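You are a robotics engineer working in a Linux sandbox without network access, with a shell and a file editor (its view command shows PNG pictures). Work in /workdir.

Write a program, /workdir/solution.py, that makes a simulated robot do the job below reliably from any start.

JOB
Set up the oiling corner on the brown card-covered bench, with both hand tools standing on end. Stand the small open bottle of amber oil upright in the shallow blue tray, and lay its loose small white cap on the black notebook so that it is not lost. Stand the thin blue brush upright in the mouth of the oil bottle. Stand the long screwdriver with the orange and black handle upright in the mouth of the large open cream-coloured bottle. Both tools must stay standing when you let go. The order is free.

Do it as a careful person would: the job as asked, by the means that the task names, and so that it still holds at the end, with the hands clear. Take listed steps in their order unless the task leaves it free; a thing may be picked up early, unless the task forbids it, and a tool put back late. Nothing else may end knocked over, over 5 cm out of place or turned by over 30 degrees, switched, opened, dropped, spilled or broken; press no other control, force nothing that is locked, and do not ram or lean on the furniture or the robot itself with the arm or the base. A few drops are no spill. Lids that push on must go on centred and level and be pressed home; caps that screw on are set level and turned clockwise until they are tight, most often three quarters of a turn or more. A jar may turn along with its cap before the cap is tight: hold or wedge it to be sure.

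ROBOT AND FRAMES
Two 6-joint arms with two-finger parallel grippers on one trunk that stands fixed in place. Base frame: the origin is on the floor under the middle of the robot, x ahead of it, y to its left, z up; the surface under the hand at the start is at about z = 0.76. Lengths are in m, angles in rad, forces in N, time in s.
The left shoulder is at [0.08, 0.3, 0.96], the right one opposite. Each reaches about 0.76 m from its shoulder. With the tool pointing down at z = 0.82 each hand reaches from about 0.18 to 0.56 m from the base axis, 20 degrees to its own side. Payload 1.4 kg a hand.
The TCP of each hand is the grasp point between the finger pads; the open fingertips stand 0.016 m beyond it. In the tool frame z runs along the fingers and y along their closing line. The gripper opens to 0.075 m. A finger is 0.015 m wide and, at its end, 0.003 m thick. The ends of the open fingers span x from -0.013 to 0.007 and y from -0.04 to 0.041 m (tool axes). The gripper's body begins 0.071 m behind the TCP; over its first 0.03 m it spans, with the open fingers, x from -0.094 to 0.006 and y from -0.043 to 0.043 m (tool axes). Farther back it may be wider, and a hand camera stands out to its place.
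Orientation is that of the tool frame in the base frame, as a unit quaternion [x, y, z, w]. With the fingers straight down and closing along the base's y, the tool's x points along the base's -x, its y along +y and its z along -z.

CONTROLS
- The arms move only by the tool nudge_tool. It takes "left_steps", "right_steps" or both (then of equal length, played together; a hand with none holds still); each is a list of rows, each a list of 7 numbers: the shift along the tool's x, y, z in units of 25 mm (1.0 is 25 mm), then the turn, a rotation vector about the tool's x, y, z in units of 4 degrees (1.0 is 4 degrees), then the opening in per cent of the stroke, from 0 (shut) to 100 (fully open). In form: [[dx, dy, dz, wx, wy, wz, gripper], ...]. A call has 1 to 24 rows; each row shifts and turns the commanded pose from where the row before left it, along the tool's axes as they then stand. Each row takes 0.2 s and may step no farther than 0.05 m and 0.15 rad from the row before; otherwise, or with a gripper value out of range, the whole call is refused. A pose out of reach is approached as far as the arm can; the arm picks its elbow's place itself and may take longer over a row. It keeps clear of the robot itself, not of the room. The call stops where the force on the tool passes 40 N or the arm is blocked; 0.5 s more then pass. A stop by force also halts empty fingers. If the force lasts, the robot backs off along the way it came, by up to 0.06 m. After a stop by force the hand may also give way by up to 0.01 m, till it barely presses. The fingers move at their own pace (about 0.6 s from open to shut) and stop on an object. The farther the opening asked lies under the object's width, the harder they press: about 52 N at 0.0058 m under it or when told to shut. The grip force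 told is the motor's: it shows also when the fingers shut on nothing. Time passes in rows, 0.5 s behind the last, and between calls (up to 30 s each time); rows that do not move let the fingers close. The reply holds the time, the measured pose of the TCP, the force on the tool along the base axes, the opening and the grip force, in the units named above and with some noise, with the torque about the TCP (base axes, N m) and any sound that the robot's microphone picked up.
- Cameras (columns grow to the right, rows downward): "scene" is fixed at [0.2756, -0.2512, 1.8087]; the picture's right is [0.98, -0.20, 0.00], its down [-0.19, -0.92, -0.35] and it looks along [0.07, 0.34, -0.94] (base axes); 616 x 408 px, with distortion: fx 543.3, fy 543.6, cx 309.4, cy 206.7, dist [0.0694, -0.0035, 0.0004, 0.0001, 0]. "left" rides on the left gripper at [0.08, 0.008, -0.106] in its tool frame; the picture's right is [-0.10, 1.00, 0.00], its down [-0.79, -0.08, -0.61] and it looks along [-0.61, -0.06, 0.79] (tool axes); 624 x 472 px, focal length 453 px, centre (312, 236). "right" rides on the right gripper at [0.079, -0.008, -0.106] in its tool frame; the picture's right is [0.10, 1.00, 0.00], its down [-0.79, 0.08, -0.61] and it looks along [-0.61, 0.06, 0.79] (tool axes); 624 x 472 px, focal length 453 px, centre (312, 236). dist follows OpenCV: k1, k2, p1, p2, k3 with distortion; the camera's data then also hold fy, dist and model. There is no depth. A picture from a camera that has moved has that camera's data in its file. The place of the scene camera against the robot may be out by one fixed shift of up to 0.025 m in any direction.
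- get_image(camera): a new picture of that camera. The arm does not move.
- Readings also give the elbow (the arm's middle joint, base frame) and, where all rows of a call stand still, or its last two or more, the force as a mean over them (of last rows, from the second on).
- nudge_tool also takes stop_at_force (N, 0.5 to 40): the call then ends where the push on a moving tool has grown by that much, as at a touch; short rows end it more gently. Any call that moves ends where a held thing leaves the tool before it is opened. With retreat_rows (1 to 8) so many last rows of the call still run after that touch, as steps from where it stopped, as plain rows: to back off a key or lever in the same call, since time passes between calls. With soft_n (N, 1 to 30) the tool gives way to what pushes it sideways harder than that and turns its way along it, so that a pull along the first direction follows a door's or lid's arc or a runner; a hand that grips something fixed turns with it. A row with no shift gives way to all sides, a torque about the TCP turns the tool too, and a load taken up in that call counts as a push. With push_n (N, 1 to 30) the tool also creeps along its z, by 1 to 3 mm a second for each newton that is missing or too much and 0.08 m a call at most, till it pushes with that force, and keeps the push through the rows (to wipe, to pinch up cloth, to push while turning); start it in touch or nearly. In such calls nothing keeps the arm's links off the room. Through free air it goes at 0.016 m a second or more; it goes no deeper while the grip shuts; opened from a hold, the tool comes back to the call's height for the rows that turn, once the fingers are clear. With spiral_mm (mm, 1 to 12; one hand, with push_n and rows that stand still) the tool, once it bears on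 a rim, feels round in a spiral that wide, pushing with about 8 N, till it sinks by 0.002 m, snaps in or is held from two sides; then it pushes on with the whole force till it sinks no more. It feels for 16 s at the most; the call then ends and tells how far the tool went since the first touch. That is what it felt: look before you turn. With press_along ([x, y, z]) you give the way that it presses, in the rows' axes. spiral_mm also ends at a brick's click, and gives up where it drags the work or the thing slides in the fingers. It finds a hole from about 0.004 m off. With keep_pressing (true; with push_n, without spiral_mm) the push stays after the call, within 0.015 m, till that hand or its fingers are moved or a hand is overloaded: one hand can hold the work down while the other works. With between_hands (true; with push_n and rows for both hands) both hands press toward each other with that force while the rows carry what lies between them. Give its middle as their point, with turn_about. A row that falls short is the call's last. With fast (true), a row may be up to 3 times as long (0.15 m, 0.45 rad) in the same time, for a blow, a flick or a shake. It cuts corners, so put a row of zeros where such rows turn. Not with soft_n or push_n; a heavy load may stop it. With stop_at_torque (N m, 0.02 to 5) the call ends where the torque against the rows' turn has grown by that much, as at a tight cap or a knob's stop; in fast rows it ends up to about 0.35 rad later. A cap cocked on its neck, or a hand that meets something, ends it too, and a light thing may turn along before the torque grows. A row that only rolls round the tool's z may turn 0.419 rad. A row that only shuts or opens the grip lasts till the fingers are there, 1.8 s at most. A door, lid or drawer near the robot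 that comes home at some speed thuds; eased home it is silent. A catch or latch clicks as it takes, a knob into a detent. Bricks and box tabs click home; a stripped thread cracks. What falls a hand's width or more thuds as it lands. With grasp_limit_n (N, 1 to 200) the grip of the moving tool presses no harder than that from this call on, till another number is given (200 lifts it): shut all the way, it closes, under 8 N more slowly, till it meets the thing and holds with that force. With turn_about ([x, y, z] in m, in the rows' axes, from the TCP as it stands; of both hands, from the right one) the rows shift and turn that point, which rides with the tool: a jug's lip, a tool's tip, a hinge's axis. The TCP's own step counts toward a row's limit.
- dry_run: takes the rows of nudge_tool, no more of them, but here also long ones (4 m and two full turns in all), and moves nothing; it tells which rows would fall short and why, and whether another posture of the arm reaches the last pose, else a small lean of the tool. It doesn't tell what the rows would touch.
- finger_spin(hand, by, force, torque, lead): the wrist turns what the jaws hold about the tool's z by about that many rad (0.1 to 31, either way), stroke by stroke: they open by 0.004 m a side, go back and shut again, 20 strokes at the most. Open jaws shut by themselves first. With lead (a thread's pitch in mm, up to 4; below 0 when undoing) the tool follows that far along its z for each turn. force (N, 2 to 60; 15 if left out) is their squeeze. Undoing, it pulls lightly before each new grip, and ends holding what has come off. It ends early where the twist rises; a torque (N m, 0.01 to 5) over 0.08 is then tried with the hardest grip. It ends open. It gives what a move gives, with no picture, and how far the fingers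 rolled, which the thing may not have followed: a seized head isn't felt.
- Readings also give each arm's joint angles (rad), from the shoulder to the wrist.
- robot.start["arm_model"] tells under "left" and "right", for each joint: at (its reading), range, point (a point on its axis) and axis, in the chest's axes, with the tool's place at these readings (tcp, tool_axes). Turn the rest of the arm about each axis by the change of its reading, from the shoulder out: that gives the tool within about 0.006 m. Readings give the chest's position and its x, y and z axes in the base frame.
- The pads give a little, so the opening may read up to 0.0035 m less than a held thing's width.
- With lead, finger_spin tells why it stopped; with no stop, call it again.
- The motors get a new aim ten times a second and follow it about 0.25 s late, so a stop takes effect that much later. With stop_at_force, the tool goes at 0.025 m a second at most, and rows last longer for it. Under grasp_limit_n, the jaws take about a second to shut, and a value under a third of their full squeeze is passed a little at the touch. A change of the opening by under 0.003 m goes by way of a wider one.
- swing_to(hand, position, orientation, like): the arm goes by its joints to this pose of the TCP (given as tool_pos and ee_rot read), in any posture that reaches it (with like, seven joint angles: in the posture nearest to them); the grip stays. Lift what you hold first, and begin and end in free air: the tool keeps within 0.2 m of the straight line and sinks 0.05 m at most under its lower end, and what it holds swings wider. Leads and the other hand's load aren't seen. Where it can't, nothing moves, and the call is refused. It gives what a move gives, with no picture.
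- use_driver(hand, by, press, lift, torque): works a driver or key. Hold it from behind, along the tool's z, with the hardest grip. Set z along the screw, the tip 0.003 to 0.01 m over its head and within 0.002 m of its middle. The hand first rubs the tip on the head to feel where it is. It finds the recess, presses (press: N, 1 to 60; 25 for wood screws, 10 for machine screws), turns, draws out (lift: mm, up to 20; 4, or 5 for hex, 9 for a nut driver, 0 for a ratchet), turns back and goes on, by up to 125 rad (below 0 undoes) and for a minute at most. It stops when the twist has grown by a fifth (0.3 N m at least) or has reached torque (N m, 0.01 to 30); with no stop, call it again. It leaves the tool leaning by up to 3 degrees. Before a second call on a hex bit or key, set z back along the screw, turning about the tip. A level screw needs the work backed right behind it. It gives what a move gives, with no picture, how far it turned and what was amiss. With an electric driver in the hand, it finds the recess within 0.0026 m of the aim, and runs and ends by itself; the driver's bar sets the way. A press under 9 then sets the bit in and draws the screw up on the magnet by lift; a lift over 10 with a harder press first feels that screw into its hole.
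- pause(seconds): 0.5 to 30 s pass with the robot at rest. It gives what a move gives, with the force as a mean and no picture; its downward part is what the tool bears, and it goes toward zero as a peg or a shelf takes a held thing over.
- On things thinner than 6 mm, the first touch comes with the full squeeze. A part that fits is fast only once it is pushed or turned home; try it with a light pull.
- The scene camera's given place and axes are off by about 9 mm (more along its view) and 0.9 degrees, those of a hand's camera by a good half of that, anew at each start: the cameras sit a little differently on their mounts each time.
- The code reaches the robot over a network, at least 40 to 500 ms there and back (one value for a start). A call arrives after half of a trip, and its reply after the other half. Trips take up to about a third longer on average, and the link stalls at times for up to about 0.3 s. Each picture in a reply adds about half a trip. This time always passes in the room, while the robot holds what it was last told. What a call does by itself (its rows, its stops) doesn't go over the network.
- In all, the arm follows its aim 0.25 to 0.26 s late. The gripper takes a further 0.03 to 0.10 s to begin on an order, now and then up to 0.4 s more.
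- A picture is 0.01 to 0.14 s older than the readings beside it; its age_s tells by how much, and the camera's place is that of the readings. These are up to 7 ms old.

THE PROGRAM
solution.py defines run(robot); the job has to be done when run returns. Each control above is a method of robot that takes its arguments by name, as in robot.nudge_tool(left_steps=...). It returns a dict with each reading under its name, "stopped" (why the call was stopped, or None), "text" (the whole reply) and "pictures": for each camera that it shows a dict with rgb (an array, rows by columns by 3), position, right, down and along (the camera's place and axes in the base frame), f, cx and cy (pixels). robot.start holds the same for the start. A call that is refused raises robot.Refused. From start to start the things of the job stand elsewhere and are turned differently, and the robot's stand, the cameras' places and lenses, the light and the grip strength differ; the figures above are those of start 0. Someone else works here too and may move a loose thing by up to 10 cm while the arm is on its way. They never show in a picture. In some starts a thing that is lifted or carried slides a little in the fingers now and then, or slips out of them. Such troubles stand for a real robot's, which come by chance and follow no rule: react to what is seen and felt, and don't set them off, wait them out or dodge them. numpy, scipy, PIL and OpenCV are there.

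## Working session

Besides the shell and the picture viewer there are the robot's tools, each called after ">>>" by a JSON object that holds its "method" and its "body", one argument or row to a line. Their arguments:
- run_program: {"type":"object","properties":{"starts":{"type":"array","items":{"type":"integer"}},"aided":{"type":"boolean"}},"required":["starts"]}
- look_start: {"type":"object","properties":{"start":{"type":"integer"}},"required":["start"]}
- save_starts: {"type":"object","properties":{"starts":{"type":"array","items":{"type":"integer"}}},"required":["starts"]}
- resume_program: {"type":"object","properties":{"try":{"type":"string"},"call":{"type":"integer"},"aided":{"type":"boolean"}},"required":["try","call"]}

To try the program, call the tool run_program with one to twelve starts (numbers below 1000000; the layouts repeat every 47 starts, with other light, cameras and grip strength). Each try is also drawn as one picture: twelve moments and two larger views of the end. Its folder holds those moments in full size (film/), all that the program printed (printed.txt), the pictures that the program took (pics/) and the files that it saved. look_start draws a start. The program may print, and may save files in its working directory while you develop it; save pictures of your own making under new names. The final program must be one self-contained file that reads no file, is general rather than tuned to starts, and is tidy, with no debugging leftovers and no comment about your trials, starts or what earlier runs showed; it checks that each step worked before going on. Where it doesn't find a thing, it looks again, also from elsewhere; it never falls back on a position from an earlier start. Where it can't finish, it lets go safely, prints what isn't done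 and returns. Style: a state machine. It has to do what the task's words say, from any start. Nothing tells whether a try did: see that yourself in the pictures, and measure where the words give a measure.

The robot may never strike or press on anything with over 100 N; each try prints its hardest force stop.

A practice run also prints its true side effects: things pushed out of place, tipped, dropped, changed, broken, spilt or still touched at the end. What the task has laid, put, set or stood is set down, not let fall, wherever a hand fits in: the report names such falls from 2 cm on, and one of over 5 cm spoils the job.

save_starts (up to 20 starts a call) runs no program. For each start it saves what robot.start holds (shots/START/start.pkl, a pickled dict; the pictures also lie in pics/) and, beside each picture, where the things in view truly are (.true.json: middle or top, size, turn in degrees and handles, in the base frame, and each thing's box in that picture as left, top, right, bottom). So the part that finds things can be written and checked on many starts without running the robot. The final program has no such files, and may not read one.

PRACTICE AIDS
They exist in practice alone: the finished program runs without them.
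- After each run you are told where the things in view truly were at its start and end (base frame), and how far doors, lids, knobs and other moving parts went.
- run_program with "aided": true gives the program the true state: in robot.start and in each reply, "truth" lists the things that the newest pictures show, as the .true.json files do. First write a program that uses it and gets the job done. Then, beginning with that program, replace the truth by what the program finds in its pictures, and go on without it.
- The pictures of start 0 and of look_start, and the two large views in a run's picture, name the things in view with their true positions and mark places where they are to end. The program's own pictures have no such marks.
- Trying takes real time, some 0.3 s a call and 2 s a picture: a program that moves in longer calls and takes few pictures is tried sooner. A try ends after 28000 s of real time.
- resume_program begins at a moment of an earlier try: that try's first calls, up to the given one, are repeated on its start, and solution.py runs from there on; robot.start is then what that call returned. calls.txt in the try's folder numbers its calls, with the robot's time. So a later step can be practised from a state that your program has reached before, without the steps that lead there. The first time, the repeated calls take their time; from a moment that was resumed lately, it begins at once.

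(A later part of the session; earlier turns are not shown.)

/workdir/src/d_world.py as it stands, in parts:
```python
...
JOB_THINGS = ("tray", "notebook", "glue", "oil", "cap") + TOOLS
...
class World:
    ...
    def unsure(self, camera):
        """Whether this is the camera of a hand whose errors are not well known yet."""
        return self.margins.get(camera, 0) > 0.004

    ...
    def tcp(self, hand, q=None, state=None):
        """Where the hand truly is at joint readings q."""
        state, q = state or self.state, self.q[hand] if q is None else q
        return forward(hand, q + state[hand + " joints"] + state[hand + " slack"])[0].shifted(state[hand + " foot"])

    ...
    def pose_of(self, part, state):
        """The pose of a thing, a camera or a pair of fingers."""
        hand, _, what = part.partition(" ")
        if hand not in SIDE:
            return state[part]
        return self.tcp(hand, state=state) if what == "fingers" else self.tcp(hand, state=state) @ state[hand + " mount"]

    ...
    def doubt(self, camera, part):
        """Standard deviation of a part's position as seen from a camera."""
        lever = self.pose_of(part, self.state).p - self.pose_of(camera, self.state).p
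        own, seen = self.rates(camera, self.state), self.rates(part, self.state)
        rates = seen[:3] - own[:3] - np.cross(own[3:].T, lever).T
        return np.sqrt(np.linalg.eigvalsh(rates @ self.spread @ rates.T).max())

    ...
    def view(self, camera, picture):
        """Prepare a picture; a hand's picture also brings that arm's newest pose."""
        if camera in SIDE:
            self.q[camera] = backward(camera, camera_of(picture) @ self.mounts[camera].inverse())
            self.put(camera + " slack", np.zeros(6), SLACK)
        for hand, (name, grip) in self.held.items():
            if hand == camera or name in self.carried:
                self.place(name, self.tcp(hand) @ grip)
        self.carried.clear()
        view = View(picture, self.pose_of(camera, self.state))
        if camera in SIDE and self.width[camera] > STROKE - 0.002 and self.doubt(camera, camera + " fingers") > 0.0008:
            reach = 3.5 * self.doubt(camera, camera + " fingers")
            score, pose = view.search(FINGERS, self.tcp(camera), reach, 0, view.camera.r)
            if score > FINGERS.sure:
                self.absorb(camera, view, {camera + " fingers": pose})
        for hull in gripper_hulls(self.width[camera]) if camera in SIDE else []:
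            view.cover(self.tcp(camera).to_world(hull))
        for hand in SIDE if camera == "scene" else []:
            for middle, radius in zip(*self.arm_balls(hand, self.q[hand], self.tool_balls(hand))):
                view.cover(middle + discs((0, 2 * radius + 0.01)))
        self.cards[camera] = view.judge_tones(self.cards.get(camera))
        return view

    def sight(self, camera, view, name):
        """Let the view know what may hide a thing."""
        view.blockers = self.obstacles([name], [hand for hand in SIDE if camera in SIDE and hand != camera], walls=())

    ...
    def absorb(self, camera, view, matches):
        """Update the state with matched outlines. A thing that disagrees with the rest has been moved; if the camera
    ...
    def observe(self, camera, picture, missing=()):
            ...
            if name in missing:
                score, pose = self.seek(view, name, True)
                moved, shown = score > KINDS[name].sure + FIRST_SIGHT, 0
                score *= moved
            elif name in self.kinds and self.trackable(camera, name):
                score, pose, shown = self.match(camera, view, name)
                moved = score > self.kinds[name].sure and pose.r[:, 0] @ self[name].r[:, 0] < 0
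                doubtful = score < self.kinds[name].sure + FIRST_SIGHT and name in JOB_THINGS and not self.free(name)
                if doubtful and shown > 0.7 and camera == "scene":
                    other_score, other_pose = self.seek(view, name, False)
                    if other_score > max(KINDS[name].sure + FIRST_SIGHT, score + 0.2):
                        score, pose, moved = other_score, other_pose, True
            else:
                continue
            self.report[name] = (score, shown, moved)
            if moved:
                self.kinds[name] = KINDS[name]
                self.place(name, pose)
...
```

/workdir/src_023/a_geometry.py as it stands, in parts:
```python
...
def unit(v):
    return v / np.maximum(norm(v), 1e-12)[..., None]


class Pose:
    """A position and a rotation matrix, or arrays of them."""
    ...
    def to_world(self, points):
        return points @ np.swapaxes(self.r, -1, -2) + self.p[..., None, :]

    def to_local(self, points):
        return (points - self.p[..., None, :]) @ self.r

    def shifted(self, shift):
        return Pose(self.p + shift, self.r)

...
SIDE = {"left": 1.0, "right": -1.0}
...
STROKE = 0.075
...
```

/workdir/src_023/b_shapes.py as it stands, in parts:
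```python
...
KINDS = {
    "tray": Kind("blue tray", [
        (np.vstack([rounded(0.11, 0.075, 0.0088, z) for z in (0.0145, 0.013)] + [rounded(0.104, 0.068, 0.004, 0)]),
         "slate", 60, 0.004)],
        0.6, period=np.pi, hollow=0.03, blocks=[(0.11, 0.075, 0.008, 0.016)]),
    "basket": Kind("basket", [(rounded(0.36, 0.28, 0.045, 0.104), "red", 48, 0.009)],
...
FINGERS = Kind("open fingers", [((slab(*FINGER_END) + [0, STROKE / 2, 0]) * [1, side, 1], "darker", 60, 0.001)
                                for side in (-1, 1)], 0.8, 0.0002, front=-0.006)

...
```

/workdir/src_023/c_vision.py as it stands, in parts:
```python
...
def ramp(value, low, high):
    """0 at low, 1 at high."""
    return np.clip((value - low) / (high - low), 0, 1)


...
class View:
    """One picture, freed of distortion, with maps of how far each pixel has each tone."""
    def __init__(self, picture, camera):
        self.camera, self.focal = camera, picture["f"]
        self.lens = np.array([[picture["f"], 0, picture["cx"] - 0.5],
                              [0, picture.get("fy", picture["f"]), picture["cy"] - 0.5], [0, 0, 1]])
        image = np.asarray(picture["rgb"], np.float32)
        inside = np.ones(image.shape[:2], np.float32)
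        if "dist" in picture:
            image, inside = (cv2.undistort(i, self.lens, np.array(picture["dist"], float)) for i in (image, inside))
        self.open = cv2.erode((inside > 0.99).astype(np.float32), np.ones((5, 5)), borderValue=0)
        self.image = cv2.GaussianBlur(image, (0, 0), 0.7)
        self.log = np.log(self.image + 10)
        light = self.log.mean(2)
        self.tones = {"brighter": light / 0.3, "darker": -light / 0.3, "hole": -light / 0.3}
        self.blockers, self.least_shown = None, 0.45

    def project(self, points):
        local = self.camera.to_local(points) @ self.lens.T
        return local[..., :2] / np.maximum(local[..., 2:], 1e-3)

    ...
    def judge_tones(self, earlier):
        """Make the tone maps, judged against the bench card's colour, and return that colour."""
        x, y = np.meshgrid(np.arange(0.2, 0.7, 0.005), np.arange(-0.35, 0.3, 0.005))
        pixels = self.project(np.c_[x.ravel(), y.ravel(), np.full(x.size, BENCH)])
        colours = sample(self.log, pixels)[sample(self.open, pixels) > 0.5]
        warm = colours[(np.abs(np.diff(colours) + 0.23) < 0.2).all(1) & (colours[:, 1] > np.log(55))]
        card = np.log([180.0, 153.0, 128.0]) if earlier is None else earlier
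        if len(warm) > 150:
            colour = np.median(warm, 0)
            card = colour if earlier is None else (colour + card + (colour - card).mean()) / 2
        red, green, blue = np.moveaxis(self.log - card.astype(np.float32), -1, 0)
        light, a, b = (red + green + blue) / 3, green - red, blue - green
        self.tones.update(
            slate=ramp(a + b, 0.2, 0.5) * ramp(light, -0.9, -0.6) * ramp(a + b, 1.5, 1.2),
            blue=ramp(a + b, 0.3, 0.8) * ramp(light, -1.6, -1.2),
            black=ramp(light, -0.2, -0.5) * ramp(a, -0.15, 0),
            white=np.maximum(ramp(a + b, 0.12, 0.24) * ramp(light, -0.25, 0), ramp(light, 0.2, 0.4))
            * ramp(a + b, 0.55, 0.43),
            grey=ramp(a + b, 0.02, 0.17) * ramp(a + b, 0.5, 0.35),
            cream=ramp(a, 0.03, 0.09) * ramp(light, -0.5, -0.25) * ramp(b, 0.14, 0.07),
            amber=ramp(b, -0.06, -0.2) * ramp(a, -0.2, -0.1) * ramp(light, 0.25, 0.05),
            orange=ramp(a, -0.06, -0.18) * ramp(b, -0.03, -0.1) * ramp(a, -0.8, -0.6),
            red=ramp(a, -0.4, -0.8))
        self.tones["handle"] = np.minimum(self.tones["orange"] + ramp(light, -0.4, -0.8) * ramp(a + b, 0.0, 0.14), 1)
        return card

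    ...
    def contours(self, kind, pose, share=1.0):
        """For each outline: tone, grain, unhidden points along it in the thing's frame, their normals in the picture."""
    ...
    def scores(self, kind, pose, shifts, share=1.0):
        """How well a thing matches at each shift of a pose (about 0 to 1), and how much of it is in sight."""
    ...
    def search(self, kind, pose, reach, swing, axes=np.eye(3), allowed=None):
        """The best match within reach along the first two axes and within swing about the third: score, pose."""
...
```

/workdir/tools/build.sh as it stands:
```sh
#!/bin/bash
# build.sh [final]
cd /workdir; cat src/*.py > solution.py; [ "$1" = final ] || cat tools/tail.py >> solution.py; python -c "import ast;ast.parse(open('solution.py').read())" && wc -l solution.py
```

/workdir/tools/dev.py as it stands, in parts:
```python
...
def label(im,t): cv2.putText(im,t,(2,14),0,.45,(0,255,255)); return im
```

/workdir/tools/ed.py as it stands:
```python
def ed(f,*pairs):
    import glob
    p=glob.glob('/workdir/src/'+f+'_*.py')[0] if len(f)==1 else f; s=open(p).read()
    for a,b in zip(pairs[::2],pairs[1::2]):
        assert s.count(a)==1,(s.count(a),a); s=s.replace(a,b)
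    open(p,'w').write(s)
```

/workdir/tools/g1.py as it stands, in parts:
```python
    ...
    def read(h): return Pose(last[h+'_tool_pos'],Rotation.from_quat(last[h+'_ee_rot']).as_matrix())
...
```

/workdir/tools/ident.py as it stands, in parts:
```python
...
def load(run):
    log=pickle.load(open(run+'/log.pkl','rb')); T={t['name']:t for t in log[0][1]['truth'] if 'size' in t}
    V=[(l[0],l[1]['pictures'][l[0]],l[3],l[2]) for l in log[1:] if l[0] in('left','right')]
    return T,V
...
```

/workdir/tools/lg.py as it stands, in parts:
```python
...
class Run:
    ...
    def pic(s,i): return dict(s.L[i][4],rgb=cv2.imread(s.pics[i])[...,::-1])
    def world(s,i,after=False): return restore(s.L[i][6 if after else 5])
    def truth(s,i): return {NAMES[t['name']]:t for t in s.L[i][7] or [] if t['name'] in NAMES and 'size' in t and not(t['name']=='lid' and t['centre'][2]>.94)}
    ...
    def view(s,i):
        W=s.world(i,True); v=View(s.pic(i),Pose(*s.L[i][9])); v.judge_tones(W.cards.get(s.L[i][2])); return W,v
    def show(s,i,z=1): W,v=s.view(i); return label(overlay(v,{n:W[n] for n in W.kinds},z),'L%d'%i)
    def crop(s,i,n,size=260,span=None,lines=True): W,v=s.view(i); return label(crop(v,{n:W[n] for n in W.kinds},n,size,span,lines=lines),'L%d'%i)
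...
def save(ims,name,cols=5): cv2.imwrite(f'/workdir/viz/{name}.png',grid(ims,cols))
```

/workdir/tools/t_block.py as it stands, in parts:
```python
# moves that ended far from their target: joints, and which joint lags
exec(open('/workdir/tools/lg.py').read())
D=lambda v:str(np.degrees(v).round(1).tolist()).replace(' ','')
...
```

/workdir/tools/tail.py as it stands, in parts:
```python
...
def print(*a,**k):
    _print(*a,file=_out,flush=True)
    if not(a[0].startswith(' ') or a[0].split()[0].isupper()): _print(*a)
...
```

```bash
cd /workdir; export OMP_NUM_THREADS=1 OPENBLAS_NUM_THREADS=1; cd tools; cat > t_est.py <<'EOF'
exec(open('/workdir/tools/lg.py').read())
R=Run(sys.argv[1]); T={}; I=lambda v:str((v*1e3).round().astype(int).tolist()).replace(' ','')
for i in range(int(sys.argv[2]),int(sys.argv[3])):
    T.update(R.truth(i)); W=R.world(i,True); e=R.L[i]
    h=sys.argv[4]
    print('L%d'%i,e[2][0],' '.join(n[:3]+('+' if n in e[8] else '')+I(W[n].to_world(KINDS[n].middle[None])[0]-T[n]['centre']) for n in JOB_THINGS if n in T and n in W.kinds and n in e[8]),'|',np.degrees(W[h+' joints']).round(1),I(W[h+' foot']),I(W[h+' mount'].p-W.mounts[h].p))
EOF
python t_est.py 026_start48 0 28 left | cut -c1-230; python - <<'EOF'
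exec(open('/workdir/tools/lg.py').read())
R=Run('026_start48'); save([cv2.resize(R.show(i),(520,393)) for i in range(2,8)],'s48',3)
EOF
```

```text
L0 s tra+[-3,-7,-1] not+[-5,-6,0] glu+[-1,-5,3] oil+[-1,-7,-7] cap+[-3,-6,0] bru+[-3,-7,1] scr+[-4,-6,1] | [0. 0. 0. 0. 0. 0.] [0,0,0] [0,0,0]
L1 s tra+[-3,-8,-1] not+[-6,-6,0] glu+[-1,-6,3] oil+[-1,-8,-7] cap+[-4,-6,0] bru+[-3,-8,1] scr+[-5,-7,1] | [0. 0. 0. 0. 0. 0.] [0,0,0] [0,0,0]
L2 l tra+[0,-9,-1] cap+[0,-7,0] | [ 0.1  0.2  0.6  0.6 -1.2 -1.6] [4,-2,3] [2,2,-1]
L3 l tra+[1,-8,-2] glu+[2,-7,4] oil+[2,-9,-7] bru+[1,-7,1] | [ 0.   0.1  0.6  1.4 -1.7 -2. ] [6,-3,3] [1,1,-2]
L4 l tra+[-2,-8,-2] cap+[-4,-9,0] bru+[-1,-9,1] scr+[-2,-10,1] | [-1.4  2.1 -0.6  0.6 -3.1 -4.4] [1,4,17] [12,1,4]
L5 l tra+[-2,-8,-2] glu+[2,-6,3] oil+[2,-6,-6] | [-1.5  2.4 -0.6  0.4 -3.2 -4.7] [1,4,18] [12,1,4]
L6 l scr+[-2,-10,1] | [-1.4  2.2 -1.   0.9 -3.2 -4.5] [0,4,14] [12,1,4]
L7 r tra+[-1,-5,-2] cap+[-3,-6,0] | [-1.4  2.1 -0.9  0.8 -3.1 -4.5] [1,6,14] [12,1,4]
L8 r not+[-7,-7,0] glu+[3,-3,3] oil+[3,-3,-6] cap+[-3,-7,0] bru+[1,-6,1] | [-1.4  2.1 -0.8  0.8 -3.1 -4.4] [1,6,15] [12,1,3]
L9 r tra+[-2,-5,-2] bru+[-1,-6,1] scr+[-2,-6,1] | [-1.6  2.1 -0.9  0.9 -3.1 -4.4] [1,8,14] [12,1,3]
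L10 r glu+[1,-4,3] oil+[1,-4,-6] | [-1.6  2.2 -0.9  0.9 -3.1 -4.4] [1,7,15] [12,1,3]
L11 r cap+[-4,-6,0] bru+[-1,-6,1] scr+[-3,-6,1] | [-1.7  2.2 -0.8  0.8 -3.2 -4.4] [1,8,16] [12,1,3]
L12 s tra+[-2,-5,-2] not+[-7,-6,0] glu+[1,-3,3] oil+[1,-4,-7] cap+[-4,-5,0] bru+[-1,-6,1] scr+[-3,-6,1] | [-1.7  2.2 -0.8  0.8 -3.1 -4.4] [1,8,16] [12,1,3]
L13 s tra+[-2,-5,-2] not+[-7,-6,0] glu+[1,-3,3] oil+[1,-4,-7] cap+[-4,-6,0] bru+[-1,-6,1] scr+[-3,-6,1] | [-1.7  2.2 -0.8  0.8 -3.1 -4.4] [1,8,16] [12,1,3]
L14 l tra+[-6,-9,-1] cap+[-5,-5,-1] bru+[-2,-6,1] scr+[-4,-6,1] | [-1.6  2.4 -1.5  1.4 -2.8 -4.5] [1,8,16] [12,1,3]
L15 l tra+[-6,-8,-1] cap+[-5,-5,-1] bru+[-3,-6,1] scr+[-4,-6,1] | [-1.5  2.5 -1.7  1.6 -2.7 -4.5] [1,8,16] [12,1,3]
L16 s tra+[-6,-6,0] not+[-10,-6,0] glu+[0,-3,3] oil+[0,-3,-7] cap+[-6,-5,-1] bru+[-3,-6,1] scr+[-4,-6,1] | [-1.5  2.7 -1.7  1.3 -2.7 -4.6] [0,8,18] [12,1,3]
L17 s tra+[-6,-6,0] not+[-10,-6,0] glu+[-1,-3,3] oil+[-1,-4,-7] bru+[-3,-6,1] scr+[-5,-7,1] | [-1.5  2.8 -1.7  1.2 -2.7 -4.6] [0,9,19] [12,1,3]
L18 l tra+[-6,-6,1] not+[-10,-6,-1] cap+[-6,-5,-1] | [-1.5  3.  -1.8  1.3 -2.9 -4.5] [0,8,20] [12,0,3]
L19 l tra+[-6,-6,1] | [-1.6  3.  -1.8  1.3 -3.  -4.5] [0,8,20] [12,0,3]
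L20 l tra+[-5,-6,1] | [-1.6  3.  -1.7  1.2 -3.  -4.5] [0,8,20] [12,0,4]
L21 l  | [-1.6  3.  -1.7  1.2 -3.  -4.5] [0,8,20] [12,0,4]
L22 s tra+[-5,-6,1] not+[-10,-6,-1] glu+[-1,-3,3] oil+[-1,-4,-7] bru+[-3,-6,1] scr+[-5,-7,1] | [-1.6  3.1 -1.7  1.2 -3.  -4.5] [0,8,21] [12,0,4]
L23 s tra+[-4,-5,1] not+[-8,-5,-1] glu+[1,-2,3] oil+[1,-3,-7] cap+[-7,-3,0] bru+[-2,-5,1] scr+[-3,-5,1] | [-1.7  3.1 -1.7  1.2 -3.  -4.5] [2,10,21] [12,0,4]
L24 s tra+[-4,-5,1] not+[-8,-5,-1] glu+[1,-2,3] oil+[1,-3,-7] cap+[-7,-3,0] bru+[-2,-5,1] scr+[-3,-5,1] | [-1.7  3.1 -1.7  1.2 -3.  -4.5] [2,10,21] [12,0,4]
L25 s tra+[-4,-5,1] not+[-8,-5,-1] glu+[1,-2,3] oil+[1,-3,-8] cap+[-7,-3,0] bru+[-2,-5,1] scr+[-4,-5,1] | [-1.7  3.1 -1.7  1.2 -3.  -4.5] [2,10,21] [12,0,4]
L26 r  | [-1.7  3.1 -1.7  1.2 -3.  -4.5] [2,10,21] [12,0,4]
L27 r  | [-1.7  3.1 -1.7  1.2 -3.  -4.5] [2,10,21] [12,0,4]
```

View /workdir/viz/s48.png

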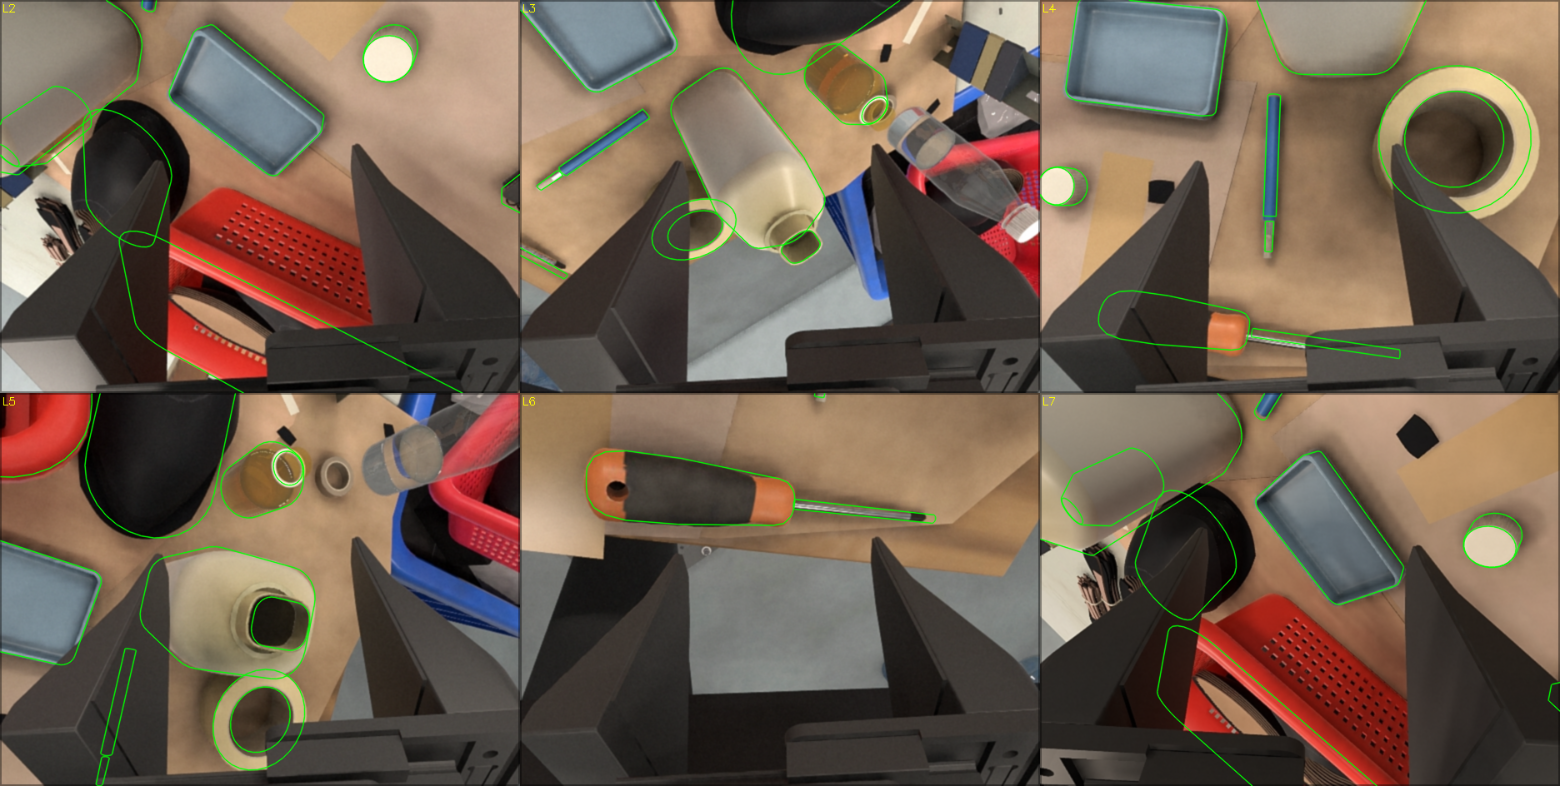

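```bash
cd /workdir; export OMP_NUM_THREADS=1 OPENBLAS_NUM_THREADS=1; cd tools; cat > t_fing.py <<'EOF'
exec(open('/workdir/tools/lg.py').read())
R=Run(sys.argv[1]); ims=[]
for i in map(int,sys.argv[2:]):
    W,v=R.view(i); h=R.L[i][2]; im=np.ascontiguousarray(R.pic(i)['rgb'][...,::-1]); z=2; im=cv2.resize(im,None,fx=z,fy=z,interpolation=cv2.INTER_CUBIC)
    v=View(R.pic(i),W.pose_of(h,W.state))
    for tone,g,edge,n in v.contours(FINGERS,W.tcp(h)):
        for p in v.project(W.tcp(h).to_world(edge)): cv2.circle(im,tuple(((p+.5)*z).astype(int)),1,(0,255,0),-1)
    print(i,'score here %.2f'%v.scores(FINGERS,W.tcp(h),np.zeros((1,3)))[0][0],'best %.2f'%v.search(FINGERS,W.tcp(h),.02,0,v.camera.r)[0],((v.search(FINGERS,W.tcp(h),.02,0,v.camera.r)[1].p-W.tcp(h).p)@v.camera.r*1e3).round(1))
    ims.append(label(im[280:640,280:1040].copy(),'L%d'%i))
save(ims,'fing',2)
EOF
python t_fing.py 026_start48 2 3 4 6
```

```text
2 score here 0.47 best 0.53 [0. 1. 0.]
3 score here 0.25 best 0.46 [ 2. 21.  0.]
4 score here 0.79 best 0.83 [-0.5  1.   0. ]
6 score here 0.72 best 0.79 [-0.  -7.5  0. ]
```

View /workdir/viz/fing.png

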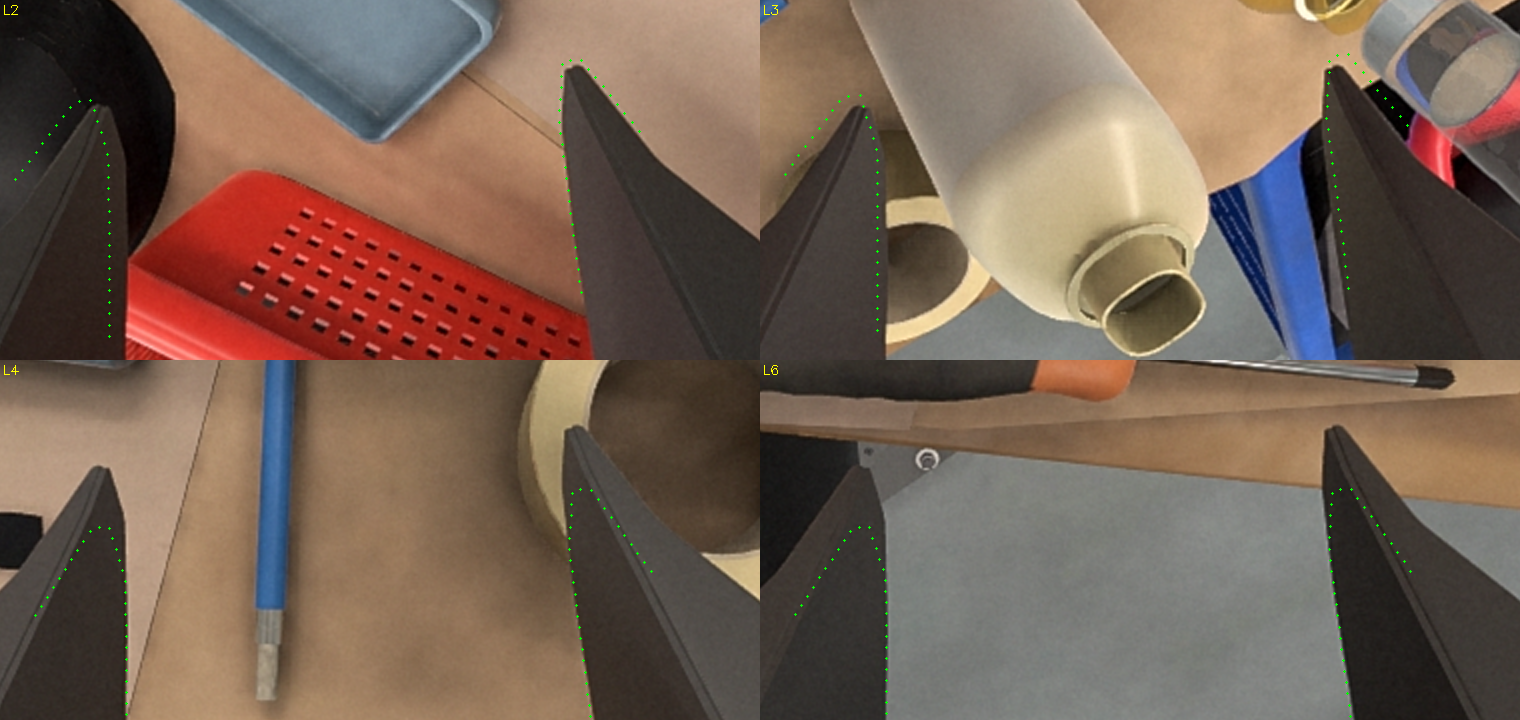

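```bash
cd /workdir; export OMP_NUM_THREADS=1 OPENBLAS_NUM_THREADS=1; cd tools; cat > t_fing2.py <<'EOF'
# score maps of the fingers for several tones, in the survey pictures of logged runs
exec(open('/workdir/tools/lg.py').read())
def tones(v,card):
    red,green,blue=np.moveaxis(v.log-card.astype(np.float32),-1,0); light,a,b=(red+green+blue)/3,green-red,blue-green
    cool=ramp(a+b,.05,.22); dark=ramp(light,-.6,-1.)
    return dict(old=-v.log.mean(2)/.3, black=v.tones['black'], dim=ramp(light,-.1,-.5),
      cd=np.maximum(cool*ramp(light,.1,-.2),dark), mix=(np.maximum(cool*ramp(light,.1,-.2),dark)+ramp(light,0,-.6))*.6,
      sat=np.minimum(-light,.6)/.3, sat2=np.minimum(-light+1.0*np.clip(a+b,0,.3),.8)/.3)
a,b=np.meshgrid(np.arange(-18,19)*.001,np.arange(-18,19)*.001); S=np.c_[a.ravel(),b.ravel(),0*a.ravel()]
out={}
for d in sorted(x.split('/')[-1] for a in sys.argv[1:] for x in glob.glob('/workdir/runs/'+a+('' if 'start' in a else '*')) if glob.glob(x+'/log.pkl')):
    R=Run(d)
    for h in SIDE:
        ks=[i for i,e in enumerate(R.L) if e[2]==h and e[5]['width'][h]>.073][:9]; maps=[]
        for i in ks:
            W=R.world(i,True); v=View(R.pic(i),W.pose_of(h,W.state)); card=v.judge_tones(W.cards.get(h)); v.camera=W.mounts[h]; m={}
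            for n,t in tones(v,card).items():
                v.tones['darker']=t.astype(np.float32); m[n]=v.scores(FINGERS,Pose(),S@v.camera.r.T)[0].reshape(37,37)
            maps.append(m)
        W=R.world(len(R.L)-1,True); c=W[h+' mount']; tip=np.array([[0.002,0,.014]])
        p=c.to_local(tip)[0]; p0=W.mounts[h].to_local(tip)[0]; out[d,h]=maps,(p*p0[2]/p[2]-p0)[:2]*1e3
pickle.dump(out,open('/tmp/fing.pkl','wb'))
EOF
time python t_fing2.py 021 022 024 026; cat > t_fing3.py <<'EOF'
import pickle,numpy as np
out=pickle.load(open('/tmp/fing.pkl','rb')); yy,xx=np.mgrid[:37,:37]; res={}
for (d,h),(maps,est) in out.items():
    tot=sum(m[n] for m in maps for n in m); y,x=np.unravel_index(tot.argmax(),tot.shape); near=np.hypot(yy-y,(xx-x))<2.6
    if np.hypot(est[0]-(x-18),est[1]-(y-18))>1.5: print(d,h,'consensus',x-18,y-18,'used',est.round(1))
    for n in maps[0]: res.setdefault(n,[]).append(np.array([(m[n][near].max(),m[n][~near].max()) for m in maps]))
for n,rs in res.items():
    r=np.vstack(rs); wrong=r[:,1]>r[:,0]
    print(n.ljust(6),'n',len(r),'wrong %d'%wrong.sum(),'top wrong',np.sort(r[wrong,1])[-5:].round(2),'true pct',np.percentile(r[:,0],[25,50,75,90]).round(2),'worst best-of-5',np.sort([x[:5,0].max() for x in rs])[:6].round(2))
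EOF
python t_fing3.py
```

```text
021_start13 right consensus -5 0 used [-2.4 -1.4]
021_start16 left consensus -4 -6 used [-2.6 -4.6]
021_start2 left consensus -4 -1 used [-6.3 -0.8]
021_start6 left consensus -4 1 used [-1.9 -0.2]
021_start8 right consensus 1 1 used [ 0.6 -3.1]
022_start19 left consensus 5 6 used [5.4 3.2]
022_start19 right consensus -3 3 used [-0.4  2.8]
022_start20 left consensus 1 -1 used [-0.9 -1.2]
022_start21 right consensus -3 6 used [0.  4.9]
022_start22 left consensus -3 -6 used [-3.9 -4. ]
022_start22 right consensus 3 2 used [3.2 0.5]
022_start25 left consensus 2 3 used [-0.1  2.6]
022_start25 right consensus -3 3 used [-3.1  0.6]
022_start27 left consensus 8 4 used [5.2 2.8]
022_start28 right consensus -8 9 used [-6.7  7.6]
024_start35 right consensus 0 11 used [-0.   9.1]
024_start36 left consensus -9 5 used [-6.6  3.7]
024_start37 left consensus 2 3 used [4.  2.5]
024_start37 right consensus -2 4 used [-1.1  1.4]
026_start48 left consensus -2 2 used [-0.2  8.7]
026_start48 right consensus 5 -1 used [ 3.3 -2.3]
026_start50 right consensus 1 8 used [-0.4  4.2]
026_start54 left consensus -1 4 used [0.1 0.2]
026_start54 right consensus -1 5 used [-1.1  3.5]
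026_start61 left consensus -3 0 used [-0.6 -1.1]
026_start65 left consensus -1 1 used [-0.1 -1.3]
026_start70 right consensus 2 2 used [ 1.5 -1.1]
old    n 571 wrong 124 top wrong [0.67 0.68 0.69 0.7  0.78] true pct [0.5  0.62 0.83 0.95] worst best-of-5 [0.51 0.52 0.52 0.52 0.57 0.57]
black  n 571 wrong 116 top wrong [0.55 0.56 0.59 0.61 0.62] true pct [0.45 0.53 0.69 0.84] worst best-of-5 [0.44 0.47 0.48 0.48 0.49 0.49]
dim    n 571 wrong 112 top wrong [0.53 0.53 0.54 0.55 0.55] true pct [0.38 0.49 0.61 0.79] worst best-of-5 [0.46 0.46 0.47 0.48 0.48 0.48]
cd     n 571 wrong 115 top wrong [0.53 0.53 0.54 0.54 0.55] true pct [0.38 0.47 0.6  0.73] worst best-of-5 [0.38 0.42 0.43 0.45 0.46 0.47]
mix    n 571 wrong 102 top wrong [0.52 0.53 0.53 0.54 0.57] true pct [0.41 0.5  0.64 0.8 ] worst best-of-5 [0.47 0.48 0.48 0.49 0.49 0.49]
sat    n 571 wrong 112 top wrong [0.56 0.56 0.57 0.58 0.62] true pct [0.44 0.55 0.71 0.91] worst best-of-5 [0.49 0.49 0.49 0.49 0.49 0.5 ]
sat2   n 571 wrong 102 top wrong [0.58 0.59 0.59 0.59 0.6 ] true pct [0.48 0.58 0.75 0.93] worst best-of-5 [0.49 0.49 0.51 0.51 0.52 0.52]
real	0m47.341s
user	0m45.964s
sys	0m0.623s
```

```bash
cd /workdir/tools; export OMP_NUM_THREADS=1 OPENBLAS_NUM_THREADS=1; python - <<'EOF'
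s=open('t_fing2.py').read()
s=s.replace("m[n]=v.scores(FINGERS,Pose(),S@v.camera.r.T)[0].reshape(37,37)","m[n]=np.max([v.scores(FINGERS,Pose(unit(np.array([.002,0,.014])-v.camera.p)*z),S@v.camera.r.T)[0].reshape(37,37) for z in np.arange(-4,5)*.003],0)")
s=s.replace("black=v.tones['black'], dim=ramp(light,-.1,-.5),\n      cd=np.maximum(cool*ramp(light,.1,-.2),dark), ","")
s=s.replace("sat=np.minimum(-light,.6)/.3,","sat=np.minimum(-light,.6)/.3, sat3=np.minimum(-light,.8)/.3,")
s=s.replace("out[d,h]=maps,","print(d,h,'first',next((k for k,i in enumerate(ks) if R.world(i,True).doubt(h,h+' fingers')<.002),None)) if R.world(ks[3],True).doubt(h,h+' fingers')>.002 else 0; out[d,h]=maps,")
open('t_fing2.py','w').write(s)
EOF
time python t_fing2.py 021 022 024 026; python t_fing3.py
```

```text
021_start8 right first 4
022_start19 left first 5
024_start33 right first 5
026_start61 left first 4
026_start61 right first 4
026_start65 left first 4
026_start70 right first 4
021_start8 right consensus -1 1 used [ 0.6 -3.1]
026_start48 left consensus 0 2 used [-0.2  8.7]
026_start70 right consensus 2 2 used [ 1.5 -1.1]
old    n 571 wrong 63 top wrong [0.74 0.74 0.81 0.81 0.81] true pct [0.66 0.81 0.94 1.  ] worst best-of-5 [0.89 0.89 0.89 0.9  0.92 0.94]
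mix    n 571 wrong 34 top wrong [0.53 0.54 0.56 0.56 0.67] true pct [0.54 0.67 0.8  0.91] worst best-of-5 [0.65 0.75 0.76 0.79 0.8  0.81]
sat    n 571 wrong 56 top wrong [0.63 0.63 0.64 0.69 0.74] true pct [0.57 0.72 0.87 0.97] worst best-of-5 [0.72 0.79 0.83 0.87 0.89 0.9 ]
sat3   n 571 wrong 37 top wrong [0.67 0.67 0.71 0.78 0.79] true pct [0.64 0.79 0.92 0.99] worst best-of-5 [0.81 0.88 0.91 0.91 0.92 0.93]
sat2   n 571 wrong 39 top wrong [0.62 0.63 0.64 0.65 0.76] true pct [0.62 0.77 0.9  0.99] worst best-of-5 [0.72 0.82 0.87 0.91 0.92 0.92]
real	3m3.352s
user	3m2.249s
sys	0m0.793s
```

```bash
cd /workdir/tools; cat > e1.py <<'EOF'
from ed import ed
ed('c','''        self.tones = {"brighter": light / 0.3, "darker": -light / 0.3, "hole": -light / 0.3}''','''        self.tones = {"brighter": light / 0.3, "hole": -light / 0.3}''',
'''        self.tones.update(
''','''        self.tones.update(
            darker=np.minimum(-light, 0.8) / 0.3,
''')
ed('b','''for side in (-1, 1)], 0.8, 0.0002, front=-0.006)''','''for side in (-1, 1)], 0.85, 0.0002, front=-0.006)''')
ed('d','''        if camera in SIDE and self.width[camera] > STROKE - 0.002 and self.doubt(camera, camera + " fingers") > 0.0008:
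            reach = 3.5 * self.doubt(camera, camera + " fingers")
            score, pose = view.search(FINGERS, self.tcp(camera), reach, 0, view.camera.r)
            if score > FINGERS.sure:
                self.absorb(camera, view, {camera + " fingers": pose})
''','''        if camera in SIDE and self.width[camera] > STROKE - 0.002 and self.doubt(camera, camera + " fingers") > 0.0008:
            self.find_fingers(camera, view)
''','''    def sight(self, camera, view, name):''','''    def find_fingers(self, hand, view):
        """Learn how a hand's camera sits on its mount from where the open fingertips are in its picture."""
        view.judge_tones(self.cards.get(hand))
        tcp, reach = self.tcp(hand), 3.5 * self.doubt(hand, hand + " fingers")
        depths = np.linspace(-0.7, 0.7, 9)[:, None] * reach * unit(tcp.p - view.camera.p)
        score, pose = max((view.search(FINGERS, tcp.shifted(depth), reach, 0, view.camera.r) for depth in depths),
                          key=lambda item: item[0])
        if score > FINGERS.sure:
            self.absorb(hand, view, {hand + " fingers": pose})

    def sight(self, camera, view, name):''',
'''                if doubtful and shown > 0.7 and camera == "scene":
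''','''                unmistakable = name in ("notebook", "tray") and not self.unsure(camera)
                if doubtful and (shown > 0.7 and camera == "scene" or shown > 0.45 and unmistakable):
''')
EOF
python e1.py; rm e1.py; cd ..; tools/build.sh; awk '/^PLAN oil/{f=1} f' runs/026_start70/dev.txt | cut -c1-150 | head -48; cat tools/t_replay.py
```

```text
1724 solution.py
PLAN oil c56 t160 cpu45  
REACH oil c56 t160 cpu48 right oil m1.83 w52 tilt40 
   L21 c58 s tra+0.97/1.0 not+0.99/1.0 glu+0.91/1.0 cap+0.93/1.0 scr+0.87/1.0 bru+0.91/1.0
   L22 c59 r oil+0.75/0.7
      settle 3.0: 1.0 strain 5.0 err [-0.6 -0.7  0.1]
      settle 3.0: 36.3 1.2 strain 3.7 err [-0.5  1.  -0.3]
   L23 c61 r oil+0.74/0.6
      settle 1.7: 15.3 0.8 strain 3.2 err [0.4 0.4 0.6]
      settle 2.0: 9.3 1.8 strain 3.0 err [-1.6 -0.6 -0.7]
GRASP oil c63 t178 cpu50  
      settle 4.0: 25.0 8.9 4.1 strain 8.5 err [1.8 0.3 3.6]
   L24 c67 r 
CARRY oil c67 t184 cpu50 width 0.0504 
carry: the fingers don't hold the oil bottle
RECOVER oil c69 t192 cpu51  
CHOOSE oil c70 t194 cpu51  
   L25 c72 s tra+0.84/1.0 not+0.99/1.0 glu+0.93/1.0 oil!0.72/0.0 cap+0.94/1.0 scr+0.86/1.0 bru+0.92/1.0
FIND oil c72 t200 cpu52  
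CHOOSE oil c72 t200 cpu52  
   L26 c73 s tra+0.96/0.9 not+0.99/1.0 glu+0.94/1.0 oil+0.73/0.8 cap+0.94/1.0 scr+0.86/1.0 bru+0.91/1.0
FIND brush c73 t200 cpu52  
PLAN brush c73 t200 cpu52  
REACH brush c73 t200 cpu87 right glue m1.47 w27 tilt29 
   L27 c76 s tra+0.95/0.9 not+0.99/1.0 oil+0.73/0.8 cap+0.93/1.0 scr+0.86/1.0 bru+0.90/1.0
   L28 c77 r glu+0.92/0.7 oil+0.91/0.5
reach: things have moved about the cream bottle
RECOVER brush c77 t237 cpu87  
CHOOSE brush c77 t237 cpu87  
   L29 c79 s tra+0.96/0.9 not+0.99/1.0 glu+0.94/1.0 oil+0.74/0.8 cap+0.95/1.0 scr+0.86/1.0 bru+0.91/1.0
FIND brush c79 t243 cpu88  
PLAN brush c79 t243 cpu88  
REACH brush c79 t243 cpu125 right glue m1.21 w27 tilt59 
   L30 c81 s tra+0.92/0.9 not+0.99/1.0 glu+0.91/0.7 oil+0.74/0.9 cap+0.95/1.0 scr+0.86/1.0 bru+0.91/1.0
   L31 c82 r glu+0.72/0.3
      settle 3.0: 2.1 strain 3.2 err [ 1.2  0.2 -1.8]
      settle 3.0: 34.1 3.9 0.7 strain 3.5 err [ 0.6 -0.3  0.3]
   L32 c85 r glu+0.76/0.3
      settle 1.7: 14.5 1.4 strain 6.1 err [-1.3  0.3 -0.5]
      settle 2.0: 9.9 0.9 strain 5.3 err [ 0.5 -0.2  0.8]
GRASP brush c87 t287 cpu127  
      settle 4.0: 25.0 11.1 1.1 strain 15.4 err [-0.3 -0.2 -0.7]
   L33 c91 r 
CARRY brush c91 t292 cpu127 width 0.0263 
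   L34 c93 r 
ALIGN brush c93 t296 cpu128 width 0.0263 
   L35 c94 s tra+0.98/0.9 not+0.99/1.0 oil+0.74/0.9 cap+0.94/1.0 scr+0.85/1.0 bru+0.92/1.0
      settle 1.5: 3.3 1.5 0.6 strain 12.4 err [-0.2  0.5  0.3]
LOWER brush c96 t300 cpu128  
# replays the looks of a run up to the end of the survey with the current source; prints errors against the truth
exec(open('/workdir/tools/lg.py').read())
for r in sorted(x.split('/')[-1] for a in sys.argv[1:] for x in glob.glob('/workdir/runs/'+a+('' if 'start' in a else '*')) if glob.glob(x+'/log.pkl')):
    R=Run(r); s=int(R.d.split('start')[-1])
    if s>38: continue
    st,T=shot(s); W=World(st); t0=time.time(); end=[e[1] for e in R.S if e[2]=='plan'][0]; pl=[]
    for h in SIDE: W.view(h,st['pictures'][h])
    for i,e in enumerate(R.L):
        if e[1]>end: break
        W.q,W.width=dict(e[5]['q']),dict(e[5]['width']); seen=W.observe(e[2],R.pic(i),[n for n in KINDS if n not in W.kinds] if e[2]=='scene' else [])
        if e[2]!='scene': pl.append('%d:%.0f'%(len(seen.measured),W.margins[e[2]]*1e3))
    d=np.array([(W[n].p-T[n].p)[:2] for n in JOB_THINGS if n in W.kinds])*1e3
    print(r,' '.join(pl),'| mean',d.mean(0).round(),'off',norm(d-d.mean(0)).round().astype(int),'%.0fs'%(time.time()-t0),flush=True)
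```

```bash
cd /workdir/tools; export OMP_NUM_THREADS=1 OPENBLAS_NUM_THREADS=1; python - <<'EOF'
exec(open('/workdir/tools/lg.py').read())
R=Run('026_start70')
for i in range(21,27):
    t=R.truth(i); print(i,{n:(t[n]['centre'],t[n]['yaw'],t[n].get('tilt')) for n in('oil','glue') if n in t})
for e in R.log:
    if e[0]=='reply' and 63<=e[1]<=70: print(e[1],len(e[2]['right_steps']),np.round(e[3]['right_tool_pos'],3),e[3]['right_width'],e[3]['right_gripper_force'],np.round(e[3]['right_ft_force']),[l for l in e[3]['text'].split('\n') if not l.startswith(('left_','right_','chest','time'))])
save([cv2.resize(R.show(i),(520,393)) for i in (23,24)]+[R.crop(25,'tray',393,0.3)],'s70',3)
EOF
ls ../runs/026_start70/film | head -20
```

```text
21 {'glue': ([0.468, -0.159, 0.846], 180.0, 0)}
22 {'oil': ([0.559, -0.294, 0.809], -35.0, 0), 'glue': ([0.468, -0.159, 0.846], 180.0, 0)}
23 {'oil': ([0.559, -0.294, 0.809], -35.0, 0), 'glue': ([0.468, -0.159, 0.846], 180.0, 0)}
24 {'oil': ([0.56, -0.292, 0.809], -32.0, 0), 'glue': ([0.468, -0.159, 0.846], 180.0, 0)}
25 {'oil': ([0.469, -0.04, 0.814], -2.0, 0), 'glue': ([0.466, -0.149, 0.846], -163.0, 0)}
26 {'oil': ([0.469, -0.04, 0.814], -2.0, 0), 'glue': ([0.466, -0.149, 0.846], -163.0, 0)}
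63 1 [ 0.552 -0.292  0.814] 0.075 0.1 [-7.  0.  1.] ["right joints allow a turn about the tool's z of: [1.92, -2.269]"]
64 4 [ 0.552 -0.292  0.814] 0.0501 26.2 [-4.  0.  1.] ["right joints allow a turn about the tool's z of: [1.92, -2.269]"]
65 4 [ 0.548 -0.292  0.83 ] 0.0501 26.3 [-2. -0. -3.] ["right joints allow a turn about the tool's z of: [1.92, -2.269]"]
66 1 [ 0.553 -0.291  0.842] 0.0504 0.2 [ 5.  2. -2.] ["right joints allow a turn about the tool's z of: [1.92, -2.269]"]
68 14 [ 0.519 -0.124  0.977] 0.0212 26.2 [ 0.  0. -1.] ["right joints allow a turn about the tool's z of: [1.92, -2.269]"]
69 13 [ 0.466 -0.038  0.867] 0.0212 26.5 [2. 0. 6.] ["right joints allow a turn about the tool's z of: [1.745, -2.269]"]
70 1 [ 0.463 -0.04   0.859] 0.0749 0.1 [ 0. -2.  2.] ["right joints allow a turn about the tool's z of: [1.745, -2.269]"]
00_0s.png
01_59s.png
02_111s.png
03_171s.png
04_278s.png
05_347s.png
06_443s.png
07_498s.png
08_586s.png
09_705s.png
10_788s.png
11_809s.png
```

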